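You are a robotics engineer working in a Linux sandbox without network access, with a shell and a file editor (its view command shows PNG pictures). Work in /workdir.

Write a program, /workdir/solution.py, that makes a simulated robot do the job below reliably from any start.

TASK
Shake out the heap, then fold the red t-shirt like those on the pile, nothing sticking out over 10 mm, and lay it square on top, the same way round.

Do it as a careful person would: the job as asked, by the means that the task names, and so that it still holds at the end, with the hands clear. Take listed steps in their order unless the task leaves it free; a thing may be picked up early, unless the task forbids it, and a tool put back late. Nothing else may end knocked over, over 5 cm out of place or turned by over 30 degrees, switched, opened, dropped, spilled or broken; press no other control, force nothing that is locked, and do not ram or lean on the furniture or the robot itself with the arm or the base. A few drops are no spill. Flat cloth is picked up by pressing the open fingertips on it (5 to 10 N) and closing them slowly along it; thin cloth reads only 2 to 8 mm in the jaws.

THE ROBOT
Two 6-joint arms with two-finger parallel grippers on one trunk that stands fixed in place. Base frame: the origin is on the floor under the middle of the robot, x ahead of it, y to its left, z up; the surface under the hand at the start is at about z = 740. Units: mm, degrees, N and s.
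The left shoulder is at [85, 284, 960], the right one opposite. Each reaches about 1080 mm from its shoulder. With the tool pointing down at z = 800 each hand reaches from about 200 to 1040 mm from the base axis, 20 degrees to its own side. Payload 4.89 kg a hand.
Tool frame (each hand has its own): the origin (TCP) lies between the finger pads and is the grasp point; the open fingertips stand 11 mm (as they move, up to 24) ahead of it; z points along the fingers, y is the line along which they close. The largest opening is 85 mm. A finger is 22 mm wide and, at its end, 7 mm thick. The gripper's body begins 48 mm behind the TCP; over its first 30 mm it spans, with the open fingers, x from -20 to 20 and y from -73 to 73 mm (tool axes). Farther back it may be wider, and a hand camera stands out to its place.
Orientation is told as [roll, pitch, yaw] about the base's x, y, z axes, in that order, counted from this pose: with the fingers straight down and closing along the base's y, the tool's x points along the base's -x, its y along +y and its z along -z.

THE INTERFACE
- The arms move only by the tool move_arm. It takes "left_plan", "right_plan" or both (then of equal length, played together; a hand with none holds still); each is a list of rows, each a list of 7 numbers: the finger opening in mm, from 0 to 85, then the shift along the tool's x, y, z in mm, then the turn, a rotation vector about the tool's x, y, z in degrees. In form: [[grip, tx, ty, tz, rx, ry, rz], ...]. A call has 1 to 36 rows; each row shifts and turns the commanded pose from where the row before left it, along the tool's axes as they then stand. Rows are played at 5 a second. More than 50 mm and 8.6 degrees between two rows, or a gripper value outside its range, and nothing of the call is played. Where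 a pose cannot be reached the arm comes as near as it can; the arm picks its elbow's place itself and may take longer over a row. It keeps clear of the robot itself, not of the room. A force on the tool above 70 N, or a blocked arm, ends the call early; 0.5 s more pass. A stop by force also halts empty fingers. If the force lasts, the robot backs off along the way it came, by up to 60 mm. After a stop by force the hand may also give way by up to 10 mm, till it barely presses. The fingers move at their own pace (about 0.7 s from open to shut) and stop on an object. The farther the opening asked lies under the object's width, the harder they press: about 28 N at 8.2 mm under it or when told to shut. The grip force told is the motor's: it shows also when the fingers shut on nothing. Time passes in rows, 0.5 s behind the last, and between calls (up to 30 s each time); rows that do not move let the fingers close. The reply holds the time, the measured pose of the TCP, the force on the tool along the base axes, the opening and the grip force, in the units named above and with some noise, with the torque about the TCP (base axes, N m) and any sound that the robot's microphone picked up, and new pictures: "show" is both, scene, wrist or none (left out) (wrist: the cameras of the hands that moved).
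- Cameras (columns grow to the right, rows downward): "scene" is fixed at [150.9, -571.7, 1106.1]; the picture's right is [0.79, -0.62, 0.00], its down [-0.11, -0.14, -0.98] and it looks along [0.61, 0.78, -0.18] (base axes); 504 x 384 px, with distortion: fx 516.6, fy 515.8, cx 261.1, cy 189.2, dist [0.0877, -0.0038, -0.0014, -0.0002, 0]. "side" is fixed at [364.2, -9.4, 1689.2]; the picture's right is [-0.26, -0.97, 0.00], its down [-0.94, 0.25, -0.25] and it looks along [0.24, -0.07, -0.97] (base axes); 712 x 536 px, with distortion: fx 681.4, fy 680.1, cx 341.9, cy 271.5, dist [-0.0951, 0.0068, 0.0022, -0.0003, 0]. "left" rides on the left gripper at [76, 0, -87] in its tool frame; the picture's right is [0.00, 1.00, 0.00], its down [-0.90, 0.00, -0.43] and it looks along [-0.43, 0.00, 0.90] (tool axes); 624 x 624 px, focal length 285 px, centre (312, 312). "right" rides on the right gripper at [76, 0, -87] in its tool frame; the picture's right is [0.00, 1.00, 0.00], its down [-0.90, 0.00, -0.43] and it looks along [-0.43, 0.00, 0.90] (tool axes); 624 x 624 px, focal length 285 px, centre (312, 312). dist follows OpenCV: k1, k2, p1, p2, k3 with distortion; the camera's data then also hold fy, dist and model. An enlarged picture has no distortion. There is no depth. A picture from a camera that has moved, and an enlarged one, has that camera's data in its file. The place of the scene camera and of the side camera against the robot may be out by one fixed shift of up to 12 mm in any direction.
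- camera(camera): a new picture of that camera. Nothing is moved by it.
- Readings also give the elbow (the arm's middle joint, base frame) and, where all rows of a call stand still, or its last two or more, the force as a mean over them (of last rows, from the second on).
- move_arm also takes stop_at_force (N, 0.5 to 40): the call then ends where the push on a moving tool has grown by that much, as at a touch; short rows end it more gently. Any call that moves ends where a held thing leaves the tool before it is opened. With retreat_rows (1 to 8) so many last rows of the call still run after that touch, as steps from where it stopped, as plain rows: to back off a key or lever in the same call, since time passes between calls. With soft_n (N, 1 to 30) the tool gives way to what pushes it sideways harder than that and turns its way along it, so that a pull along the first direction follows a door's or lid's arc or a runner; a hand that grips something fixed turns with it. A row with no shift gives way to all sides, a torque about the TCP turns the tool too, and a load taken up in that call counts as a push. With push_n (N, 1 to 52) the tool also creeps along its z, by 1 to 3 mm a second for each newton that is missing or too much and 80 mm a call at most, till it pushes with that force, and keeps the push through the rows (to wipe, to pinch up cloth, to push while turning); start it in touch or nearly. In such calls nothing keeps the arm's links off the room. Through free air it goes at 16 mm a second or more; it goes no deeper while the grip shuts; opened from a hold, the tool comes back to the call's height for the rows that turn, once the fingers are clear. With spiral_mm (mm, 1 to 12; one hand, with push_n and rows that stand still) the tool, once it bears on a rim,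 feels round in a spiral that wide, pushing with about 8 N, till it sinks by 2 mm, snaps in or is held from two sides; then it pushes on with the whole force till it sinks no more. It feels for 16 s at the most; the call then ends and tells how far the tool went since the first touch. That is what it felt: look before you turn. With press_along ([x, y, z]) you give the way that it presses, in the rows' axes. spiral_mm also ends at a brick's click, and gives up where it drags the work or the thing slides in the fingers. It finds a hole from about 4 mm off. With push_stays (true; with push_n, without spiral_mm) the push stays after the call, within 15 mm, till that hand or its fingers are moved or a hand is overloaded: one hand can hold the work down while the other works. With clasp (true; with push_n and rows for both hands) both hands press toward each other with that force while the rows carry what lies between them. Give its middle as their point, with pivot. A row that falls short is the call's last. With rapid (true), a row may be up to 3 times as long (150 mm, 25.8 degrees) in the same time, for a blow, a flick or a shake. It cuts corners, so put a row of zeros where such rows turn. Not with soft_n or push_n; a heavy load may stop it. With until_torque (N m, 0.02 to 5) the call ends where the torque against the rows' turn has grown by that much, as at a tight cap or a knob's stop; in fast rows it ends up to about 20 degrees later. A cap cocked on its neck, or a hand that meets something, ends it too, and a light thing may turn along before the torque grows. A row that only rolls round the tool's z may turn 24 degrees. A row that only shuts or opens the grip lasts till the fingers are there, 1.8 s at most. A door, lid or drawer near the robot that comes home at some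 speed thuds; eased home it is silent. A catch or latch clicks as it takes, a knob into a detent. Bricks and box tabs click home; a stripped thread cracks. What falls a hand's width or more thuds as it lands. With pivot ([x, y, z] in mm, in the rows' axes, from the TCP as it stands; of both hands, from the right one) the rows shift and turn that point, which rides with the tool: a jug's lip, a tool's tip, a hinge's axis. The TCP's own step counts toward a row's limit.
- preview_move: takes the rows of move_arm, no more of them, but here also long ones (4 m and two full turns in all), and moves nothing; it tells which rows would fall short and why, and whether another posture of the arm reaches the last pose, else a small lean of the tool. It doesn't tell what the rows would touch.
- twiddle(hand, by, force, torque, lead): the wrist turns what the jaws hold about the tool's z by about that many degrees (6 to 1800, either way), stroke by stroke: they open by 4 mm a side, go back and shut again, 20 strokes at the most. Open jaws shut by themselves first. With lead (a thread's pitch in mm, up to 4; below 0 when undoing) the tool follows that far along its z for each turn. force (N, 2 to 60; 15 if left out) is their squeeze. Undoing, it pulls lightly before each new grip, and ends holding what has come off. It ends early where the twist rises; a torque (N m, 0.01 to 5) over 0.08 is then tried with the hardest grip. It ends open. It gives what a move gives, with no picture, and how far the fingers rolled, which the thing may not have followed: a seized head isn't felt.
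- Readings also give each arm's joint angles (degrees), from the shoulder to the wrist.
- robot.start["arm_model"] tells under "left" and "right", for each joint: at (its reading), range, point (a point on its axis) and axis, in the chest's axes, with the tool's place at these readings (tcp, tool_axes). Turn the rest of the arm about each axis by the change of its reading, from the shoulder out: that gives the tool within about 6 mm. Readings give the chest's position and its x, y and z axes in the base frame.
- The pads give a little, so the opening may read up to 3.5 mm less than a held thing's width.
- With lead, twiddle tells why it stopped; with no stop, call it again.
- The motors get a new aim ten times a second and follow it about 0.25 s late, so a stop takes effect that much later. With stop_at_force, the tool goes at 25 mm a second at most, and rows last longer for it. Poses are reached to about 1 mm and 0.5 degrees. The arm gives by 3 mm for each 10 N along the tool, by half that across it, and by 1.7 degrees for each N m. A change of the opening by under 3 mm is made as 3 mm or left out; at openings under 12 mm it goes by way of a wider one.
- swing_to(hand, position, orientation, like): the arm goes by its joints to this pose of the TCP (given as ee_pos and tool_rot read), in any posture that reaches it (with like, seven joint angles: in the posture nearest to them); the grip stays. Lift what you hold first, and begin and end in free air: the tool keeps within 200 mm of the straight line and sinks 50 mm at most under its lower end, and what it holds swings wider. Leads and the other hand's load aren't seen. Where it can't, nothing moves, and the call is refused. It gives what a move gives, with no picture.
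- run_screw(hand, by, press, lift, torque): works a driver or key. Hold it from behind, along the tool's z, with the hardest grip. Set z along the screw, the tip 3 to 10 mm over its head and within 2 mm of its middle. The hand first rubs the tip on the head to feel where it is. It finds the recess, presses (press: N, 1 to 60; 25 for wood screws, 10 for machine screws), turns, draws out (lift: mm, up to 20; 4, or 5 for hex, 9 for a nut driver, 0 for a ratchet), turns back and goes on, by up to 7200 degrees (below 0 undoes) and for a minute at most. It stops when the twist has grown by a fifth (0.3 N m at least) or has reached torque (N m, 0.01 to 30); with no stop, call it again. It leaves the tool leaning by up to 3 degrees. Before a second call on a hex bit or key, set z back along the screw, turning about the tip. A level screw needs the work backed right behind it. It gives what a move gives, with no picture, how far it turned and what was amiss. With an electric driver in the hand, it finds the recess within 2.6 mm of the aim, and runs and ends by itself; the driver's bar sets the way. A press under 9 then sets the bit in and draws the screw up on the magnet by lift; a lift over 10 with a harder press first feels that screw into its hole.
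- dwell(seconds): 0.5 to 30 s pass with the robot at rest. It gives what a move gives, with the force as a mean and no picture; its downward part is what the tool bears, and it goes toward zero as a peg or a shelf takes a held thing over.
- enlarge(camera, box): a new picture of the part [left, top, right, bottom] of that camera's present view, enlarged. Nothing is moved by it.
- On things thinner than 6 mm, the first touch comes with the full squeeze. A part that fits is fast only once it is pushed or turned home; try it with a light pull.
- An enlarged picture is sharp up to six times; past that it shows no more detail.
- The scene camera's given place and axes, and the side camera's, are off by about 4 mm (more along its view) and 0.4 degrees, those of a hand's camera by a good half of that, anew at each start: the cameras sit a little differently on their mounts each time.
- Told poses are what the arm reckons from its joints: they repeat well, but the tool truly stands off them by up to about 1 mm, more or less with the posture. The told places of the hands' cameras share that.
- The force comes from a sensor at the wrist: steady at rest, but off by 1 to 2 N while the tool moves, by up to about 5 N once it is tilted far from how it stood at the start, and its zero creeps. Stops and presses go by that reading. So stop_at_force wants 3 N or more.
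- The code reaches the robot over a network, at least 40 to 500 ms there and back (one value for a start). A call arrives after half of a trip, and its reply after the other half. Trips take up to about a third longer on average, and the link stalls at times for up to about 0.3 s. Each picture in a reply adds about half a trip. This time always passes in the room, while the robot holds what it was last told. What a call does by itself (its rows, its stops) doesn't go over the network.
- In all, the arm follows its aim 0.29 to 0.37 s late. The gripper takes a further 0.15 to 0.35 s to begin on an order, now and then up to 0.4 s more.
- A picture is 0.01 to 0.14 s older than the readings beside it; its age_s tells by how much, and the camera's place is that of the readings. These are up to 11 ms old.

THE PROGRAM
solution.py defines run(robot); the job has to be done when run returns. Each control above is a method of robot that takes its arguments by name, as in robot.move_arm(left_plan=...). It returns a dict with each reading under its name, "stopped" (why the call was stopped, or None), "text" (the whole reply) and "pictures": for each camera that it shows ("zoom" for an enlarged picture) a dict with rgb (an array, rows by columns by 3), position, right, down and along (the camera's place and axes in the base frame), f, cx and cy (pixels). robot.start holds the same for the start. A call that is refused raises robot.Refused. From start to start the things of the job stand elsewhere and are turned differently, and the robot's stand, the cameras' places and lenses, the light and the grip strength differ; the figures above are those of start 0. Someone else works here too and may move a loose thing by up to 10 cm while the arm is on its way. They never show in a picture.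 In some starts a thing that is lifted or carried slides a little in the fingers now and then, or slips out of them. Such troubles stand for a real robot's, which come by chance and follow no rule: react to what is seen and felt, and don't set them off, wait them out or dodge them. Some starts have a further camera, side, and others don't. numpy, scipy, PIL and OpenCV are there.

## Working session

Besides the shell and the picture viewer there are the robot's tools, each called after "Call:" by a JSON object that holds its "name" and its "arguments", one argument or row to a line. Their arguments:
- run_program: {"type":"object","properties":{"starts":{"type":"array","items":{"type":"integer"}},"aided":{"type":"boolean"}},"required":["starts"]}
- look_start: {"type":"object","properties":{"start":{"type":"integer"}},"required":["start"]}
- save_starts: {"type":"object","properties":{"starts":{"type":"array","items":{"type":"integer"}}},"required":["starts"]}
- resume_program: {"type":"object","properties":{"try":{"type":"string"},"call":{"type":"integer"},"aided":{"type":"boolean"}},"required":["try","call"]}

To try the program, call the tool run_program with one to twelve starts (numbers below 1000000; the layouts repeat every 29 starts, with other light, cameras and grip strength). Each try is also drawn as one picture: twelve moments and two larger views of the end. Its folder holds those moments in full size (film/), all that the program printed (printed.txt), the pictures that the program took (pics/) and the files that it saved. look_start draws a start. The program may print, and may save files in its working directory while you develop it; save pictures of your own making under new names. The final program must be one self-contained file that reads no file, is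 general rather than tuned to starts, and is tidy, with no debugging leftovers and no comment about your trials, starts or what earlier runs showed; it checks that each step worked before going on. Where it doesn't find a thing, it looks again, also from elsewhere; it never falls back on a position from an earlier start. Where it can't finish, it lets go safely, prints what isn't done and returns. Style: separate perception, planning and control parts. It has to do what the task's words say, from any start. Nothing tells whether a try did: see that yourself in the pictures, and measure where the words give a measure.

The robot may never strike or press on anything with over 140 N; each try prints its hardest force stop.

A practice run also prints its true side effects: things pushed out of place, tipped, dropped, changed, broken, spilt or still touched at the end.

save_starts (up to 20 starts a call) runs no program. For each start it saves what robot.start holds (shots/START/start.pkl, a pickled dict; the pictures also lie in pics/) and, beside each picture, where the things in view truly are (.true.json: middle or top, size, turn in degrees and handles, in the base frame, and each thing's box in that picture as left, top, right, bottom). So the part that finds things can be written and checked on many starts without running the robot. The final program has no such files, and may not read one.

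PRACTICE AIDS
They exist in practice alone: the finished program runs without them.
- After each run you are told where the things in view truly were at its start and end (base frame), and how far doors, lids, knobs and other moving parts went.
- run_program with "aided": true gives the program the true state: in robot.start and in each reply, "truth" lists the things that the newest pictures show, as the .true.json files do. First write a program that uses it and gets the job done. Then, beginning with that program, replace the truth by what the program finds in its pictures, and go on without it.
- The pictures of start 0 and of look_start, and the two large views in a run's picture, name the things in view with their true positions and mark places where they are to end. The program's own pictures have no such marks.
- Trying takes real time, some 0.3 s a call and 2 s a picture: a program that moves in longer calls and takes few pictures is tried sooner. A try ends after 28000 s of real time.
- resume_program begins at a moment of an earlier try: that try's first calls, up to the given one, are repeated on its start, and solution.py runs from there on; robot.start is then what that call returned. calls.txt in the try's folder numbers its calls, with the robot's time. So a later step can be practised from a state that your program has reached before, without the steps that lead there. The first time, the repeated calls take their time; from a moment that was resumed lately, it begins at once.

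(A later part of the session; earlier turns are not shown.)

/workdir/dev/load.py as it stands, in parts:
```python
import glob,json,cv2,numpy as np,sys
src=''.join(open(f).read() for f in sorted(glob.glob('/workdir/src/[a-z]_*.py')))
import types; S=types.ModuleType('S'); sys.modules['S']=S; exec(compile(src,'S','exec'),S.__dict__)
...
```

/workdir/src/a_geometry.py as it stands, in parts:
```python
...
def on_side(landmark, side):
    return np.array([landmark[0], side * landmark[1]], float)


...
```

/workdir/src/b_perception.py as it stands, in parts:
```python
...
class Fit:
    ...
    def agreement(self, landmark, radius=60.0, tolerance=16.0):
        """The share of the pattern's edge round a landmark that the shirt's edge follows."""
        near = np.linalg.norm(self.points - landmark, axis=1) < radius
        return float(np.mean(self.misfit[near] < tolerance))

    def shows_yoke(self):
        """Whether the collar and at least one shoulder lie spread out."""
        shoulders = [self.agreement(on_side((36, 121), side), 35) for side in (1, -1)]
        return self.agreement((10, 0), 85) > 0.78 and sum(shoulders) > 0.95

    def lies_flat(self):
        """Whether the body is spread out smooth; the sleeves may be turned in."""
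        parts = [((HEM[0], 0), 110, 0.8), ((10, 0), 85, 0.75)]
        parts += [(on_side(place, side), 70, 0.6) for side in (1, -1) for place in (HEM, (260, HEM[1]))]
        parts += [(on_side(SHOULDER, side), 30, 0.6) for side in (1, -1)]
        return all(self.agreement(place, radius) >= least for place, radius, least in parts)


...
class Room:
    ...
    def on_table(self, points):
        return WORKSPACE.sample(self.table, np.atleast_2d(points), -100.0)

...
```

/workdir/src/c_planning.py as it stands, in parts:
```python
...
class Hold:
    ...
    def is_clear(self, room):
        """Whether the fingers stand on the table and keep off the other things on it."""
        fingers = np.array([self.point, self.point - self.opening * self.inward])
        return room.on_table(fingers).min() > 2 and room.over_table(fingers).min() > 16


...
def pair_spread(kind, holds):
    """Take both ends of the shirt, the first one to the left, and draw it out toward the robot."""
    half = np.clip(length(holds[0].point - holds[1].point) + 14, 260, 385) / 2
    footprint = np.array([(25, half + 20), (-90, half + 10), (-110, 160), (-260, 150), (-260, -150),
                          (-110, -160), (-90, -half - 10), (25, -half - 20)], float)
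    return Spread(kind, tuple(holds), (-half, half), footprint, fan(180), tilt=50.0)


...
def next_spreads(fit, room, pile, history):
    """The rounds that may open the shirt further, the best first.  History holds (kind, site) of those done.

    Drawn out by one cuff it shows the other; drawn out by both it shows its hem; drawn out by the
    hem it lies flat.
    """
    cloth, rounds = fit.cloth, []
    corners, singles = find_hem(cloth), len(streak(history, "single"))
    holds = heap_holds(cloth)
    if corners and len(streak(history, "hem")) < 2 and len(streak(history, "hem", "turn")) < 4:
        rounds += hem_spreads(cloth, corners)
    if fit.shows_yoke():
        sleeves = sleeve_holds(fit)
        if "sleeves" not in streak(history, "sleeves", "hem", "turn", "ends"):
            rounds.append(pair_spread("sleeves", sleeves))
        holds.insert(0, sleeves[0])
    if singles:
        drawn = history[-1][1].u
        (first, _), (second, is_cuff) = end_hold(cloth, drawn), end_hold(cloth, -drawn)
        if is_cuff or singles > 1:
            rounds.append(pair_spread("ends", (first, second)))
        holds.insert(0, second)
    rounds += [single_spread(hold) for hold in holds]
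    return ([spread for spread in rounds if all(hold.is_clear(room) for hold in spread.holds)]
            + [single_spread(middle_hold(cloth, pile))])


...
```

View /workdir/dev/a.png

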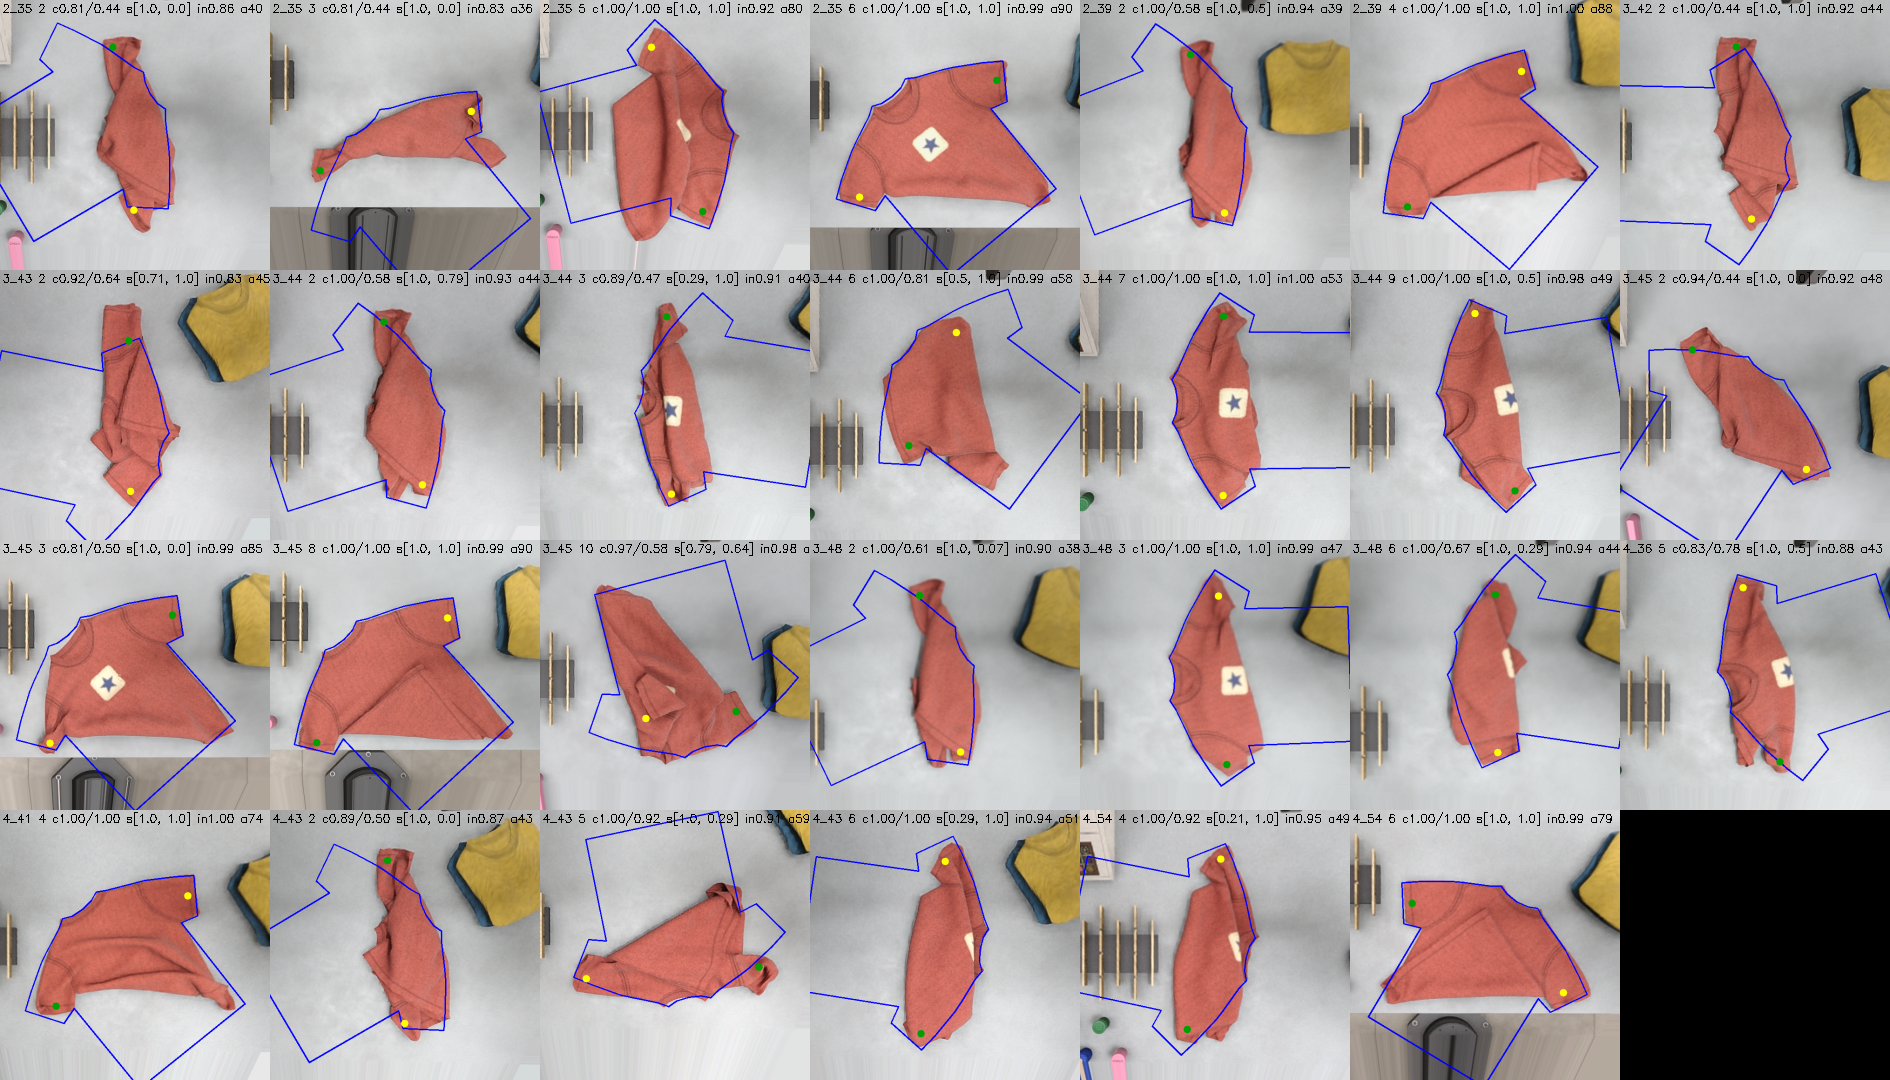

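```bash
cd /workdir; cat > dev/ed.py <<'E'
def sub(path, old, new, count=1):
    s=open(path).read(); assert old in s, (path, old[:60]); open(path,'w').write(s.replace(old,new,count))
def between(path, a, b, new):
    s=open(path).read(); i=s.index(a); j=s.index(b,i) if b else len(s); open(path,'w').write(s[:i]+new+s[j:])
A,B,C,D,T=['/workdir/src/'+n for n in ('a_geometry.py','b_perception.py','c_planning.py','d_control.py','e_task.py')]
E
python3 - <<'E'
exec(open('/workdir/dev/ed.py').read())
between(B,'    def shows_yoke(self):','    def lies_flat','''    def shows_yoke(self):
        """Whether the collar and the shoulders lie spread out; a wide open shirt needs less proof."""
        shoulders = sum(self.agreement(on_side((36, 121), side), 35) for side in (1, -1))
        if self.cloth.area > 72000:
            return self.agreement((10, 0), 85) > 0.78 and shoulders > 0.95
        return self.agreement((10, 0), 85, tolerance=9) > 0.88 and shoulders > 1.45

''')
sub(C,'''            rounds.append(pair_spread("sleeves", sleeves))''','''            rounds += [pair_spread("sleeves", sleeves), pair_spread("sleeves", sleeves[::-1])]''')
sub(C,'room.on_table(fingers).min() > 2','room.on_table(fingers).min() > -4')
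E
echo "LAST_START=0; TIME_LIMIT=230; ATTEMPTS=1" > dev/e15.py; bash dev/mk.sh dev/e15.py; python3 dev/fake.py plain
```

```text
The shirt lies folded on the pile.
plain t 174.99999999999994 state 7 cpu 14
```

Call:
{"name": "run_program", "arguments": {
  "starts": [60,63,64,65,72,73,74,77,83,84,70,68],
  "aided": true
}}

```text
start 60: the program ran to its end; ended at 193 s after 66 calls; force stops 0; side effects: none; picture: runs/026_start60/film.png
truly, at the start (base frame, mm): patched red t-shirt middle [677.0, -40.0, 763.0], its own corners (two of the hem, then the upper outer ends) [[595.0, -82.0, 742.0], [678.0, -121.0, 755.0], [753.0, -112.0, 751.0], [618.0, 49.0, 741.0]], the middle of its top edge [789.0, -46.0, 755.0], 24% lying open; short divider middle [545.0, 283.0, 757.0], turned -180.0 degrees; long divider middle [545.0, 318.0, 757.0], turned -180.0 degrees; short divider middle [545.0, 353.0, 757.0], turned -180.0 degrees; divider holder middle [545.0, 353.0, 746.0], turned -90.0 degrees; long divider middle [545.0, 388.0, 757.0], turned -180.0 degrees; short divider middle [545.0, 423.0, 757.0], turned -180.0 degrees; folded yellow t-shirt middle [793.0, -260.0, 770.0], turned -117.0 degrees; folded blue t-shirt middle [795.0, -258.0, 750.0], turned -120.0 degrees; green button tube middle [398.0, 388.0, 762.0], turned -90.0 degrees; pink chalk shaker middle [332.0, 350.0, 760.0], turned -90.0 degrees; number four slice middle [605.0, -599.0, 749.0], turned -180.0 degrees; blue darning wool middle [332.0, 425.0, 761.0], turned -90.0 degrees
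truly, at the end (base frame, mm): patched red t-shirt middle [782.0, -253.0, 795.0], its own corners (two of the hem, then the upper outer ends) [[875.0, -250.0, 795.0], [815.0, -335.0, 789.0], [779.0, -301.0, 793.0], [804.0, -219.0, 802.0]], the middle of its top edge [875.0, -291.0, 782.0], 29% lying open; green button tube middle [398.0, 388.0, 762.0], turned -90.0 degrees; long divider middle [545.0, 388.0, 757.0], turned -180.0 degrees; short divider middle [545.0, 423.0, 757.0], turned -180.0 degrees; short divider middle [545.0, 353.0, 757.0], turned -180.0 degrees; long divider middle [545.0, 318.0, 757.0], turned -180.0 degrees; divider holder middle [545.0, 353.0, 746.0], turned -90.0 degrees; short divider middle [545.0, 283.0, 757.0], turned -180.0 degrees; blue darning wool middle [332.0, 425.0, 761.0], turned -90.0 degrees; pink chalk shaker middle [332.0, 350.0, 760.0], turned -90.0 degrees
Not done: it isn't square; something sticks out at a side.

start 63: the program ran to its end; ended at 192 s after 66 calls; force stops 0; side effects: none; picture: runs/026_start63/film.png
truly, at the start (base frame, mm): patched red t-shirt middle [682.0, -199.0, 763.0], its own corners (two of the hem, then the upper outer ends) [[593.0, -220.0, 742.0], [664.0, -278.0, 755.0], [738.0, -287.0, 751.0], [646.0, -98.0, 741.0]], the middle of its top edge [789.0, -232.0, 755.0], 24% lying open; long divider middle [595.0, 168.0, 757.0], turned -180.0 degrees; short divider middle [595.0, 133.0, 757.0], turned -180.0 degrees; short divider middle [595.0, 203.0, 757.0], turned -180.0 degrees; long divider middle [595.0, 238.0, 757.0], turned -180.0 degrees; divider holder middle [595.0, 203.0, 746.0], turned -90.0 degrees; short divider middle [595.0, 273.0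, 757.0], turned -180.0 degrees; green button tube middle [448.0, 237.0, 762.0], turned -90.0 degrees; leaflet middle [849.0, 425.0, 873.0], turned -90.0 degrees; pink chalk shaker middle [382.0, 200.0, 760.0], turned -90.0 degrees; blue darning wool middle [382.0, 275.0, 761.0], turned -90.0 degrees
truly, at the end (base frame, mm): patched red t-shirt middle [797.0, -397.0, 796.0], its own corners (two of the hem, then the upper outer ends) [[851.0, -363.0, 793.0], [869.0, -453.0, 791.0], [852.0, -447.0, 805.0], [822.0, -333.0, 794.0]], the middle of its top edge [890.0, -372.0, 782.0], 29% lying open; blue darning wool middle [382.0, 275.0, 761.0], turned -90.0 degrees; green button tube middle [448.0, 237.0, 762.0], turned -90.0 degrees; short divider middle [595.0, 273.0, 757.0], turned -180.0 degrees; long divider middle [595.0, 238.0, 757.0], turned -180.0 degrees; pink chalk shaker middle [382.0, 200.0, 760.0], turned -90.0 degrees
The shirt lies folded on the pile.

start 64: the program ran to its end; ended at 197 s after 65 calls; force stops 0; side effects: none; picture: runs/026_start64/film.png
truly, at the start (base frame, mm): patched red t-shirt middle [777.0, -67.0, 763.0], its own corners (two of the hem, then the upper outer ends) [[686.0, -69.0, 742.0], [744.0, -140.0, 755.0], [815.0, -164.0, 751.0], [763.0, 39.0, 741.0]], the middle of its top edge [876.0, -121.0, 755.0], 24% lying open; folded yellow t-shirt middle [699.0, -337.0, 770.0], turned -102.0 degrees; folded blue t-shirt middle [703.0, -333.0, 750.0], turned -104.0 degrees; pink chalk shaker middle [432.0, 350.0, 760.0], turned -90.0 degrees; green button tube middle [498.0, 387.0, 762.0], turned -90.0 degrees; short divider middle [645.0, 283.0, 757.0], turned -180.0 degrees; long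 divider middle [645.0, 318.0, 757.0], turned -180.0 degrees; short divider middle [645.0, 353.0, 757.0], turned -180.0 degrees; blue darning wool middle [432.0, 425.0, 761.0], turned -90.0 degrees; divider holder middle [645.0, 353.0, 746.0], turned -90.0 degrees; long divider middle [645.0, 388.0, 757.0], turned -180.0 degrees; short divider middle [645.0, 423.0, 757.0], turned -180.0 degrees; number four slice middle [705.0, -600.0, 749.0], turned -180.0 degrees; number two slice middle [825.0, -601.0, 749.0], turned -180.0 degrees
truly, at the end (base frame, mm): patched red t-shirt middle [696.0, -339.0, 797.0], its own corners (two of the hem, then the upper outer ends) [[782.0, -326.0, 795.0], [755.0, -402.0, 789.0], [719.0, -401.0, 797.0], [748.0, -295.0, 797.0]], the middle of its top edge [787.0, -355.0, 782.0], 28% lying open; green button tube middle [498.0, 387.0, 762.0], turned -90.0 degrees; blue darning wool middle [432.0, 425.0, 761.0], turned -90.0 degrees; pink chalk shaker middle [432.0, 350.0, 760.0], turned -90.0 degrees; long divider middle [645.0, 388.0, 757.0], turned -180.0 degrees; short divider middle [645.0, 423.0, 757.0], turned -180.0 degrees; short divider middle [645.0, 353.0, 757.0], turned -180.0 degrees; long divider middle [645.0, 318.0, 757.0], turned -180.0 degrees; divider holder middle [645.0, 353.0, 746.0], turned -90.0 degrees; folded yellow t-shirt middle [694.0, -335.0, 770.0], turned -101.0 degrees; short divider middle [645.0, 283.0, 757.0], turned -180.0 degrees
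The shirt lies folded on the pile.

start 65: the program ran to its end; ended at 218 s after 65 calls; force stops 0; side effects: none; picture: runs/026_start65/film.png
truly, at the start (base frame, mm): patched red t-shirt middle [717.0, -61.0, 763.0], its own corners (two of the hem, then the upper outer ends) [[627.0, -73.0, 742.0], [691.0, -138.0, 755.0], [764.0, -155.0, 751.0], [692.0, 43.0, 741.0]], the middle of its top edge [821.0, -105.0, 755.0], 24% lying open; folded yellow t-shirt middle [769.0, -290.0, 770.0], turned -59.0 degrees; folded blue t-shirt middle [770.0, -284.0, 750.0], turned -62.0 degrees; short divider middle [545.0, 283.0, 757.0], turned -180.0 degrees; long divider middle [545.0, 318.0, 757.0], turned -180.0 degrees; short divider middle [545.0, 353.0, 757.0], turned -180.0 degrees; divider holder middle [545.0, 353.0, 746.0], turned -90.0 degrees; long divider middle [545.0, 388.0, 757.0], turned -180.0 degrees; short divider middle [545.0, 423.0, 757.0], turned -180.0 degrees; number two slice middle [725.0, -601.0, 749.0], turned -180.0 degrees; number four slice middle [605.0, -599.0, 749.0], turned -180.0 degrees; hem plate middle [828.0, -610.0, 744.0], turned 90.0 degrees; green button tube middle [398.0, 388.0, 762.0], turned -90.0 degrees; pink chalk shaker middle [332.0, 350.0, 760.0], turned -90.0 degrees; number eight slice middle [725.0, -683.0, 749.0], turned -180.0 degrees; number three slice middle [605.0, -686.0, 749.0], turned -180.0 degrees
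truly, at the end (base frame, mm): patched red t-shirt middle [768.0, -290.0, 796.0], its own corners (two of the hem, then the upper outer ends) [[808.0, -239.0, 800.0], [874.0, -319.0, 788.0], [844.0, -309.0, 796.0], [769.0, -233.0, 802.0]], the middle of its top edge [851.0, -233.0, 780.0], 29% lying open; green button tube middle [398.0, 388.0, 762.0], turned -90.0 degrees; long divider middle [545.0, 388.0, 757.0], turned -180.0 degrees; short divider middle [545.0, 423.0, 757.0], turned -180.0 degrees; short divider middle [545.0, 353.0, 757.0], turned -180.0 degrees; long divider middle [545.0, 318.0, 757.0], turned -180.0 degrees; divider holder middle [545.0, 353.0, 746.0], turned -90.0 degrees; short divider middle [545.0, 283.0, 757.0], turned -180.0 degrees; blue darning wool middle [332.0, 425.0, 761.0], turned -90.0 degrees; pink chalk shaker middle [332.0, 350.0, 760.0], turned -90.0 degrees
The shirt lies folded on the pile.

start 72: the program ran to its end; ended at 207 s after 65 calls; force stops 0; side effects: none; picture: runs/026_start72/film.png
truly, at the start (base frame, mm): patched red t-shirt middle [634.0, -43.0, 763.0], its own corners (two of the hem, then the upper outer ends) [[559.0, -95.0, 742.0], [646.0, -123.0, 755.0], [718.0, -104.0, 751.0], [564.0, 38.0, 741.0]], the middle of its top edge [746.0, -35.0, 755.0], 24% lying open; folded yellow t-shirt middle [754.0, -336.0, 770.0], turned -61.0 degrees; short divider middle [495.0, 233.0, 757.0], turned -180.0 degrees; long divider middle [495.0, 268.0, 757.0], turned -180.0 degrees; folded blue t-shirt middle [755.0, -329.0, 750.0], turned -63.0 degrees; short divider middle [495.0, 303.0, 757.0], turned -180.0 degrees; divider holder middle [495.0, 303.0, 746.0], turned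 -90.0 degrees; long divider middle [495.0, 338.0, 757.0], turned -180.0 degrees; short divider middle [495.0, 373.0, 757.0], turned -180.0 degrees; green button tube middle [348.0, 337.0, 762.0], turned -90.0 degrees; number two slice middle [675.0, -651.0, 749.0], turned -180.0 degrees; number four slice middle [555.0, -650.0, 749.0], turned -180.0 degrees; pink chalk shaker middle [282.0, 300.0, 760.0], turned -90.0 degrees; hem plate middle [778.0, -660.0, 744.0], turned 90.0 degrees
truly, at the end (base frame, mm): patched red t-shirt middle [753.0, -340.0, 795.0], its own corners (two of the hem, then the upper outer ends) [[802.0, -293.0, 787.0], [830.0, -334.0, 788.0], [815.0, -368.0, 797.0], [770.0, -285.0, 795.0]], the middle of its top edge [844.0, -295.0, 781.0], 28% lying open; short divider middle [495.0, 373.0, 757.0], turned -180.0 degrees; long divider middle [495.0, 338.0, 757.0], turned -180.0 degrees; short divider middle [495.0, 303.0, 757.0], turned -180.0 degrees; long divider middle [495.0, 268.0, 757.0], turned -180.0 degrees; green button tube middle [348.0, 337.0, 762.0], turned -90.0 degrees; divider holder middle [495.0, 303.0, 746.0], turned -90.0 degrees; short divider middle [495.0, 233.0, 757.0], turned -180.0 degrees; blue darning wool middle [282.0, 375.0, 761.0], turned -90.0 degrees; leaflet middle [749.0, 525.0, 873.0], turned -90.0 degrees; pink chalk shaker middle [282.0, 300.0, 760.0], turned -90.0 degrees
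The shirt lies folded on the pile.

start 73: the program ran to its end; ended at 198 s after 66 calls; force stops 0; side effects: none; picture: runs/026_start73/film.png
truly, at the start (base frame, mm): patched red t-shirt middle [700.0, -65.0, 763.0], its own corners (two of the hem, then the upper outer ends) [[609.0, -62.0, 742.0], [662.0, -136.0, 755.0], [732.0, -164.0, 751.0], [691.0, 42.0, 741.0]], the middle of its top edge [796.0, -124.0, 755.0], 24% lying open; folded yellow t-shirt middle [789.0, -281.0, 770.0], turned -124.0 degrees; folded blue t-shirt middle [790.0, -276.0, 750.0], turned -126.0 degrees; short divider middle [545.0, 283.0, 757.0], turned -180.0 degrees; long divider middle [545.0, 318.0, 757.0], turned -180.0 degrees; short divider middle [545.0, 353.0, 757.0], turned -180.0 degrees; divider holder middle [545.0, 353.0, 746.0], turned -90.0 degrees; long divider middle [545.0, 388.0, 757.0], turned -180.0 degrees; short divider middle [545.0, 423.0, 757.0], turned -180.0 degrees; green button tube middle [398.0, 387.0, 762.0], turned -90.0 degrees; pink chalk shaker middle [332.0, 350.0, 760.0], turned -90.0 degrees; leaflet middle [799.0, 575.0, 873.0], turned -90.0 degrees
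truly, at the end (base frame, mm): patched red t-shirt middle [775.0, -273.0, 794.0], its own corners (two of the hem, then the upper outer ends) [[851.0, -302.0, 794.0], [794.0, -370.0, 786.0], [804.0, -340.0, 788.0], [812.0, -237.0, 796.0]], the middle of its top edge [866.0, -318.0, 787.0], 29% lying open; green button tube middle [398.0, 387.0, 762.0], turned -90.0 degrees; short divider middle [545.0, 423.0, 757.0], turned -180.0 degrees; long divider middle [545.0, 388.0, 757.0], turned -180.0 degrees; short divider middle [545.0, 353.0, 757.0], turned -180.0 degrees; long divider middle [545.0, 318.0, 757.0], turned -180.0 degrees; divider holder middle [545.0, 353.0, 746.0], turned -90.0 degrees; short divider middle [545.0, 283.0, 757.0], turned -180.0 degrees; blue darning wool middle [332.0, 425.0, 761.0], turned -90.0 degrees; pink chalk shaker middle [332.0, 350.0, 760.0], turned -90.0 degrees
The shirt lies folded on the pile.

start 74: the program ran to its end; ended at 209 s after 65 calls; force stops 0; side effects: none; picture: runs/026_start74/film.png
truly, at the start (base frame, mm): patched red t-shirt middle [789.0, -52.0, 763.0], its own corners (two of the hem, then the upper outer ends) [[713.0, -103.0, 742.0], [800.0, -132.0, 755.0], [873.0, -114.0, 751.0], [719.0, 30.0, 741.0]], the middle of its top edge [901.0, -44.0, 755.0], 24% lying open; folded yellow t-shirt middle [709.0, -272.0, 770.0], turned -91.0 degrees; pink chalk shaker middle [482.0, 300.0, 760.0], turned -90.0 degrees; folded blue t-shirt middle [715.0, -267.0, 750.0], turned -93.0 degrees; green button tube middle [548.0, 337.0, 762.0], turned -90.0 degrees; short divider middle [695.0, 233.0, 757.0], turned -180.0 degrees; blue darning wool middle [482.0, 375.0,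 761.0], turned -90.0 degrees; long divider middle [695.0, 268.0, 757.0], turned -180.0 degrees; short divider middle [695.0, 303.0, 757.0], turned -180.0 degrees; divider holder middle [695.0, 303.0, 746.0], turned -90.0 degrees; long divider middle [695.0, 338.0, 757.0], turned -180.0 degrees; short divider middle [695.0, 373.0, 757.0], turned -180.0 degrees
truly, at the end (base frame, mm): patched red t-shirt middle [710.0, -272.0, 796.0], its own corners (two of the hem, then the upper outer ends) [[786.0, -220.0, 790.0], [784.0, -341.0, 787.0], [751.0, -300.0, 792.0], [732.0, -227.0, 798.0]], the middle of its top edge [806.0, -274.0, 781.0], 29% lying open; blue darning wool middle [482.0, 375.0, 761.0], turned -90.0 degrees; green button tube middle [548.0, 337.0, 762.0], turned -90.0 degrees; pink chalk shaker middle [482.0, 300.0, 760.0], turned -90.0 degrees; short divider middle [695.0, 373.0, 757.0], turned -180.0 degrees; long divider middle [695.0, 338.0, 757.0], turned -180.0 degrees
The shirt lies folded on the pile.

start 77: the program ran to its end; ended at 224 s after 65 calls; force stops 0; side effects: none; picture: runs/026_start77/film.png
truly, at the start (base frame, mm): patched red t-shirt middle [670.0, 78.0, 763.0], its own corners (two of the hem, then the upper outer ends) [[584.0, 47.0, 742.0], [661.0, -2.0, 755.0], [736.0, -2.0, 751.0], [622.0, 174.0, 741.0]], the middle of its top edge [780.0, 58.0, 755.0], 24% lying open; short divider middle [495.0, 333.0, 757.0], turned -180.0 degrees; long divider middle [495.0, 368.0, 757.0], turned -180.0 degrees; short divider middle [495.0, 403.0, 757.0], turned -180.0 degrees; divider holder middle [495.0, 403.0, 746.0], turned -90.0 degrees; long divider middle [495.0, 438.0, 757.0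], turned -180.0 degrees; folded yellow t-shirt middle [729.0, -192.0, 770.0], turned -111.0 degrees; short divider middle [495.0, 473.0, 757.0], turned -180.0 degrees; green button tube middle [348.0, 437.0, 762.0], turned -90.0 degrees; folded blue t-shirt middle [732.0, -189.0, 750.0], turned -114.0 degrees; pink chalk shaker middle [282.0, 400.0, 760.0], turned -90.0 degrees; blue darning wool middle [282.0, 475.0, 761.0], turned -90.0 degrees
truly, at the end (base frame, mm): patched red t-shirt middle [730.0, -193.0, 796.0], its own corners (two of the hem, then the upper outer ends) [[812.0, -192.0, 787.0], [767.0, -263.0, 799.0], [741.0, -263.0, 800.0], [767.0, -183.0, 802.0]], the middle of its top edge [825.0, -224.0, 777.0], 29% lying open; short divider middle [495.0, 403.0, 757.0], turned -180.0 degrees; long divider middle [495.0, 368.0, 757.0], turned -180.0 degrees; long divider middle [495.0, 438.0, 757.0], turned -180.0 degrees; short divider middle [495.0, 333.0, 757.0], turned -180.0 degrees; short divider middle [495.0, 473.0, 757.0], turned -180.0 degrees; divider holder middle [495.0, 403.0, 746.0], turned -90.0 degrees; green button tube middle [348.0, 437.0, 762.0], turned -90.0 degrees; number four slice middle [555.0, -550.0, 749.0], turned -180.0 degrees; pink chalk shaker middle [282.0, 400.0, 760.0], turned -90.0 degrees; blue darning wool middle [282.0, 475.0, 761.0], turned -90.0 degrees
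The shirt lies folded on the pile.

start 83: the program ran to its end; ended at 213 s after 65 calls; force stops 0; side effects: none; picture: runs/026_start83/film.png
truly, at the start (base frame, mm): patched red t-shirt middle [761.0, 12.0, 763.0], its own corners (two of the hem, then the upper outer ends) [[670.0, 18.0, 742.0], [721.0, -58.0, 755.0], [789.0, -89.0, 751.0], [756.0, 119.0, 741.0]], the middle of its top edge [854.0, -51.0, 755.0], 24% lying open; long divider middle [645.0, 318.0, 757.0], turned -180.0 degrees; short divider middle [645.0, 353.0, 757.0], turned -180.0 degrees; short divider middle [645.0, 283.0, 757.0], turned -180.0 degrees; long divider middle [645.0, 388.0, 757.0], turned -180.0 degrees; folded yellow t-shirt middle [644.0, -246.0, 770.0], turned -127.0 degrees; divider holder middle [645.0, 353.0, 746.0], turned -90.0 degrees; short divider middle [645.0, 423.0, 757.0], turned -180.0 degrees; folded blue t-shirt middle [645.0, -243.0, 750.0], turned -130.0 degrees; green button tube middle [498.0, 387.0, 762.0], turned -90.0 degrees; pink chalk shaker middle [432.0, 350.0, 760.0], turned -90.0 degrees; blue darning wool middle [432.0, 425.0, 761.0], turned -90.0 degrees; leaflet middle [899.0, 575.0, 873.0], turned -90.0 degrees
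truly, at the end (base frame, mm): patched red t-shirt middle [637.0, -245.0, 795.0], its own corners (two of the hem, then the upper outer ends) [[718.0, -279.0, 786.0], [675.0, -319.0, 796.0], [643.0, -315.0, 802.0], [670.0, -220.0, 803.0]], the middle of its top edge [708.0, -304.0, 782.0], 27% lying open; green button tube middle [498.0, 387.0, 762.0], turned -90.0 degrees; blue darning wool middle [432.0, 425.0, 761.0], turned -90.0 degrees; pink chalk shaker middle [432.0, 350.0, 760.0], turned -90.0 degrees; short divider middle [645.0, 423.0, 757.0], turned -180.0 degrees; long divider middle [645.0, 388.0, 757.0], turned -180.0 degrees; short divider middle [645.0, 353.0, 757.0], turned -180.0 degrees; long divider middle [645.0, 318.0, 757.0], turned -180.0 degrees; divider holder middle [645.0, 353.0, 746.0], turned -90.0 degrees; folded yellow t-shirt middle [644.0, -246.0, 770.0], turned -127.0 degrees; short divider middle [645.0, 283.0, 757.0], turned -180.0 degrees
The shirt lies folded on the pile.

start 84: the program ran to its end; ended at 166 s after 56 calls; force stops 0; side effects: none; picture: runs/026_start84/film.png
truly, at the start (base frame, mm): patched red t-shirt middle [791.0, -71.0, 763.0], its own corners (two of the hem, then the upper outer ends) [[702.0, -87.0, 742.0], [769.0, -148.0, 755.0], [843.0, -161.0, 751.0], [761.0, 32.0, 741.0]], the middle of its top edge [897.0, -109.0, 755.0], 24% lying open; short divider middle [645.0, 283.0, 757.0], turned -180.0 degrees; long divider middle [645.0, 318.0, 757.0], turned -180.0 degrees; short divider middle [645.0, 353.0, 757.0], turned -180.0 degrees; divider holder middle [645.0, 353.0, 746.0], turned -90.0 degrees; long divider middle [645.0, 388.0, 757.0], turned -180.0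 degrees; short divider middle [645.0, 423.0, 757.0], turned -180.0 degrees; folded yellow t-shirt middle [805.0, -303.0, 770.0], turned -121.0 degrees; green button tube middle [498.0, 388.0, 762.0], turned -90.0 degrees; folded blue t-shirt middle [807.0, -298.0, 750.0], turned -124.0 degrees; pink chalk shaker middle [432.0, 350.0, 760.0], turned -90.0 degrees; blue darning wool middle [432.0, 425.0, 761.0], turned -90.0 degrees; number four slice middle [705.0, -599.0, 749.0], turned -180.0 degrees; leaflet middle [898.0, 575.0, 873.0], turned -90.0 degrees; number two slice middle [825.0, -601.0, 749.0], turned -180.0 degrees
truly, at the end (base frame, mm): patched red t-shirt middle [529.0, 2.0, 754.0], its own corners (two of the hem, then the upper outer ends) [[439.0, 22.0, 752.0], [437.0, -25.0, 746.0], [521.0, -39.0, 759.0], [506.0, 37.0, 751.0]], the middle of its top edge [435.0, 13.0, 742.0], 27% lying open; green button tube middle [498.0, 388.0, 762.0], turned -90.0 degrees; blue darning wool middle [432.0, 425.0, 761.0], turned -90.0 degrees; pink chalk shaker middle [432.0, 350.0, 760.0], turned -90.0 degrees; long divider middle [645.0, 388.0, 757.0], turned -180.0 degrees; short divider middle [645.0, 423.0, 757.0], turned -180.0 degrees; short divider middle [645.0, 353.0, 757.0], turned -180.0 degrees; long divider middle [645.0, 318.0, 757.0], turned -180.0 degrees; divider holder middle [645.0, 353.0, 746.0], turned -90.0 degrees; short divider middle [645.0, 283.0, 757.0], turned -180.0 degrees
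Not done: the shirt isn't laid on the pile: the hands can't get at the shirt there.

start 70: the program ran to its end; ended at 178 s after 57 calls; force stops 0; side effects: none; picture: runs/026_start70/film.png
truly, at the start (base frame, mm): patched red t-shirt middle [606.0, -90.0, 763.0], its own corners (two of the hem, then the upper outer ends) [[521.0, -123.0, 742.0], [599.0, -171.0, 755.0], [674.0, -169.0, 751.0], [556.0, 5.0, 741.0]], the middle of its top edge [717.0, -108.0, 755.0], 24% lying open; folded yellow t-shirt middle [602.0, -345.0, 770.0], turned -61.0 degrees; folded blue t-shirt middle [603.0, -338.0, 750.0], turned -63.0 degrees; long divider middle [495.0, 268.0, 757.0], turned -180.0 degrees; short divider middle [495.0, 303.0, 757.0], turned -180.0 degrees; short divider middle [495.0, 233.0, 757.0], turned -180.0 degrees; leaflet middle [749.0, 525.0, 873.0], turned -90.0 degrees; long divider middle [495.0, 338.0, 757.0], turned -180.0 degrees; divider holder middle [495.0, 303.0, 746.0], turned -90.0 degrees; short divider middle [495.0, 373.0, 757.0], turned -180.0 degrees; number two slice middle [675.0, -651.0, 749.0], turned -180.0 degrees; number four slice middle [555.0, -650.0, 749.0], turned -180.0 degrees; green button tube middle [348.0, 337.0, 762.0], turned -90.0 degrees; hem plate middle [778.0, -660.0, 744.0], turned 90.0 degrees
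truly, at the end (base frame, mm): patched red t-shirt middle [466.0, -64.0, 754.0], its own corners (two of the hem, then the upper outer ends) [[374.0, -50.0, 744.0], [375.0, -89.0, 745.0], [445.0, -135.0, 754.0], [443.0, -21.0, 758.0]], the middle of its top edge [374.0, -68.0, 742.0], 27% lying open; short divider middle [495.0, 373.0, 757.0], turned -180.0 degrees; long divider middle [495.0, 338.0, 757.0], turned -180.0 degrees; folded yellow t-shirt middle [602.0, -345.0, 770.0], turned -61.0 degrees; short divider middle [495.0, 303.0, 757.0], turned -180.0 degrees; long divider middle [495.0, 268.0, 757.0], turned -180.0 degrees; green button tube middle [348.0, 337.0, 762.0], turned -90.0 degrees; divider holder middle [495.0, 303.0, 746.0], turned -90.0 degrees; folded blue t-shirt middle [603.0, -338.0, 750.0], turned -63.0 degrees; short divider middle [495.0, 233.0, 757.0], turned -180.0 degrees; blue darning wool middle [282.0, 375.0, 761.0], turned -90.0 degrees; leaflet middle [749.0, 525.0, 873.0], turned -90.0 degrees; pink chalk shaker middle [282.0, 300.0, 760.0], turned -90.0 degrees
Not done: the shirt isn't laid on the pile: the hands can't get at the shirt there.

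start 68: the program ran to its end; ended at 199 s after 65 calls; force stops 0; side effects: none; picture: runs/026_start68/film.png
truly, at the start (base frame, mm): patched red t-shirt middle [609.0, -108.0, 763.0], its own corners (two of the hem, then the upper outer ends) [[520.0, -91.0, 742.0], [561.0, -173.0, 755.0], [625.0, -210.0, 751.0], [618.0, -1.0, 741.0]], the middle of its top edge [694.0, -182.0, 755.0], 24% lying open; short divider middle [495.0, 233.0, 757.0], turned -180.0 degrees; long divider middle [495.0, 268.0, 757.0], turned -180.0 degrees; short divider middle [495.0, 303.0, 757.0], turned -180.0 degrees; divider holder middle [495.0, 303.0, 746.0], turned -90.0 degrees; long divider middle [495.0, 338.0, 757.0], turned -180.0 degrees; short divider middle [495.0, 373.0, 757.0], turned -180.0 degrees; folded yellow t-shirt middle [714.0, -298.0, 770.0], turned -88.0 degrees; folded blue t-shirt middle [720.0, -292.0, 750.0], turned -91.0 degrees; green button tube middle [348.0, 337.0, 762.0], turned -90.0 degrees; leaflet middle [749.0, 525.0, 873.0], turned -90.0 degrees; pink chalk shaker middle [282.0, 300.0, 760.0], turned -90.0 degrees; number two slice middle [675.0, -651.0, 749.0], turned -180.0 degrees; number four slice middle [555.0, -650.0, 749.0], turned -180.0 degrees; blue darning wool middle [282.0, 375.0, 761.0], turned -90.0 degrees; hem plate middle [778.0, -660.0, 744.0], turned 90.0 degrees
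truly, at the end (base frame, mm): patched red t-shirt middle [704.0, -301.0, 794.0], its own corners (two of the hem, then the upper outer ends) [[784.0, -259.0, 787.0], [791.0, -327.0, 791.0], [741.0, -350.0, 794.0], [750.0, -263.0, 795.0]], the middle of its top edge [802.0, -306.0, 784.0], 28% lying open; short divider middle [495.0, 373.0, 757.0], turned -180.0 degrees; long divider middle [495.0, 338.0, 757.0], turned -180.0 degrees; short divider middle [495.0, 303.0, 757.0], turned -180.0 degrees; long divider middle [495.0, 268.0, 757.0], turned -180.0 degrees; green button tube middle [348.0, 337.0, 762.0], turned -90.0 degrees; divider holder middle [495.0, 303.0, 746.0], turned -90.0 degrees; short divider middle [495.0, 233.0, 757.0], turned -180.0 degrees; blue darning wool middle [282.0, 375.0, 761.0], turned -90.0 degrees; leaflet middle [749.0, 525.0, 873.0], turned -90.0 degrees; pink chalk shaker middle [282.0, 300.0, 760.0], turned -90.0 degrees
The shirt lies folded on the pile.
```

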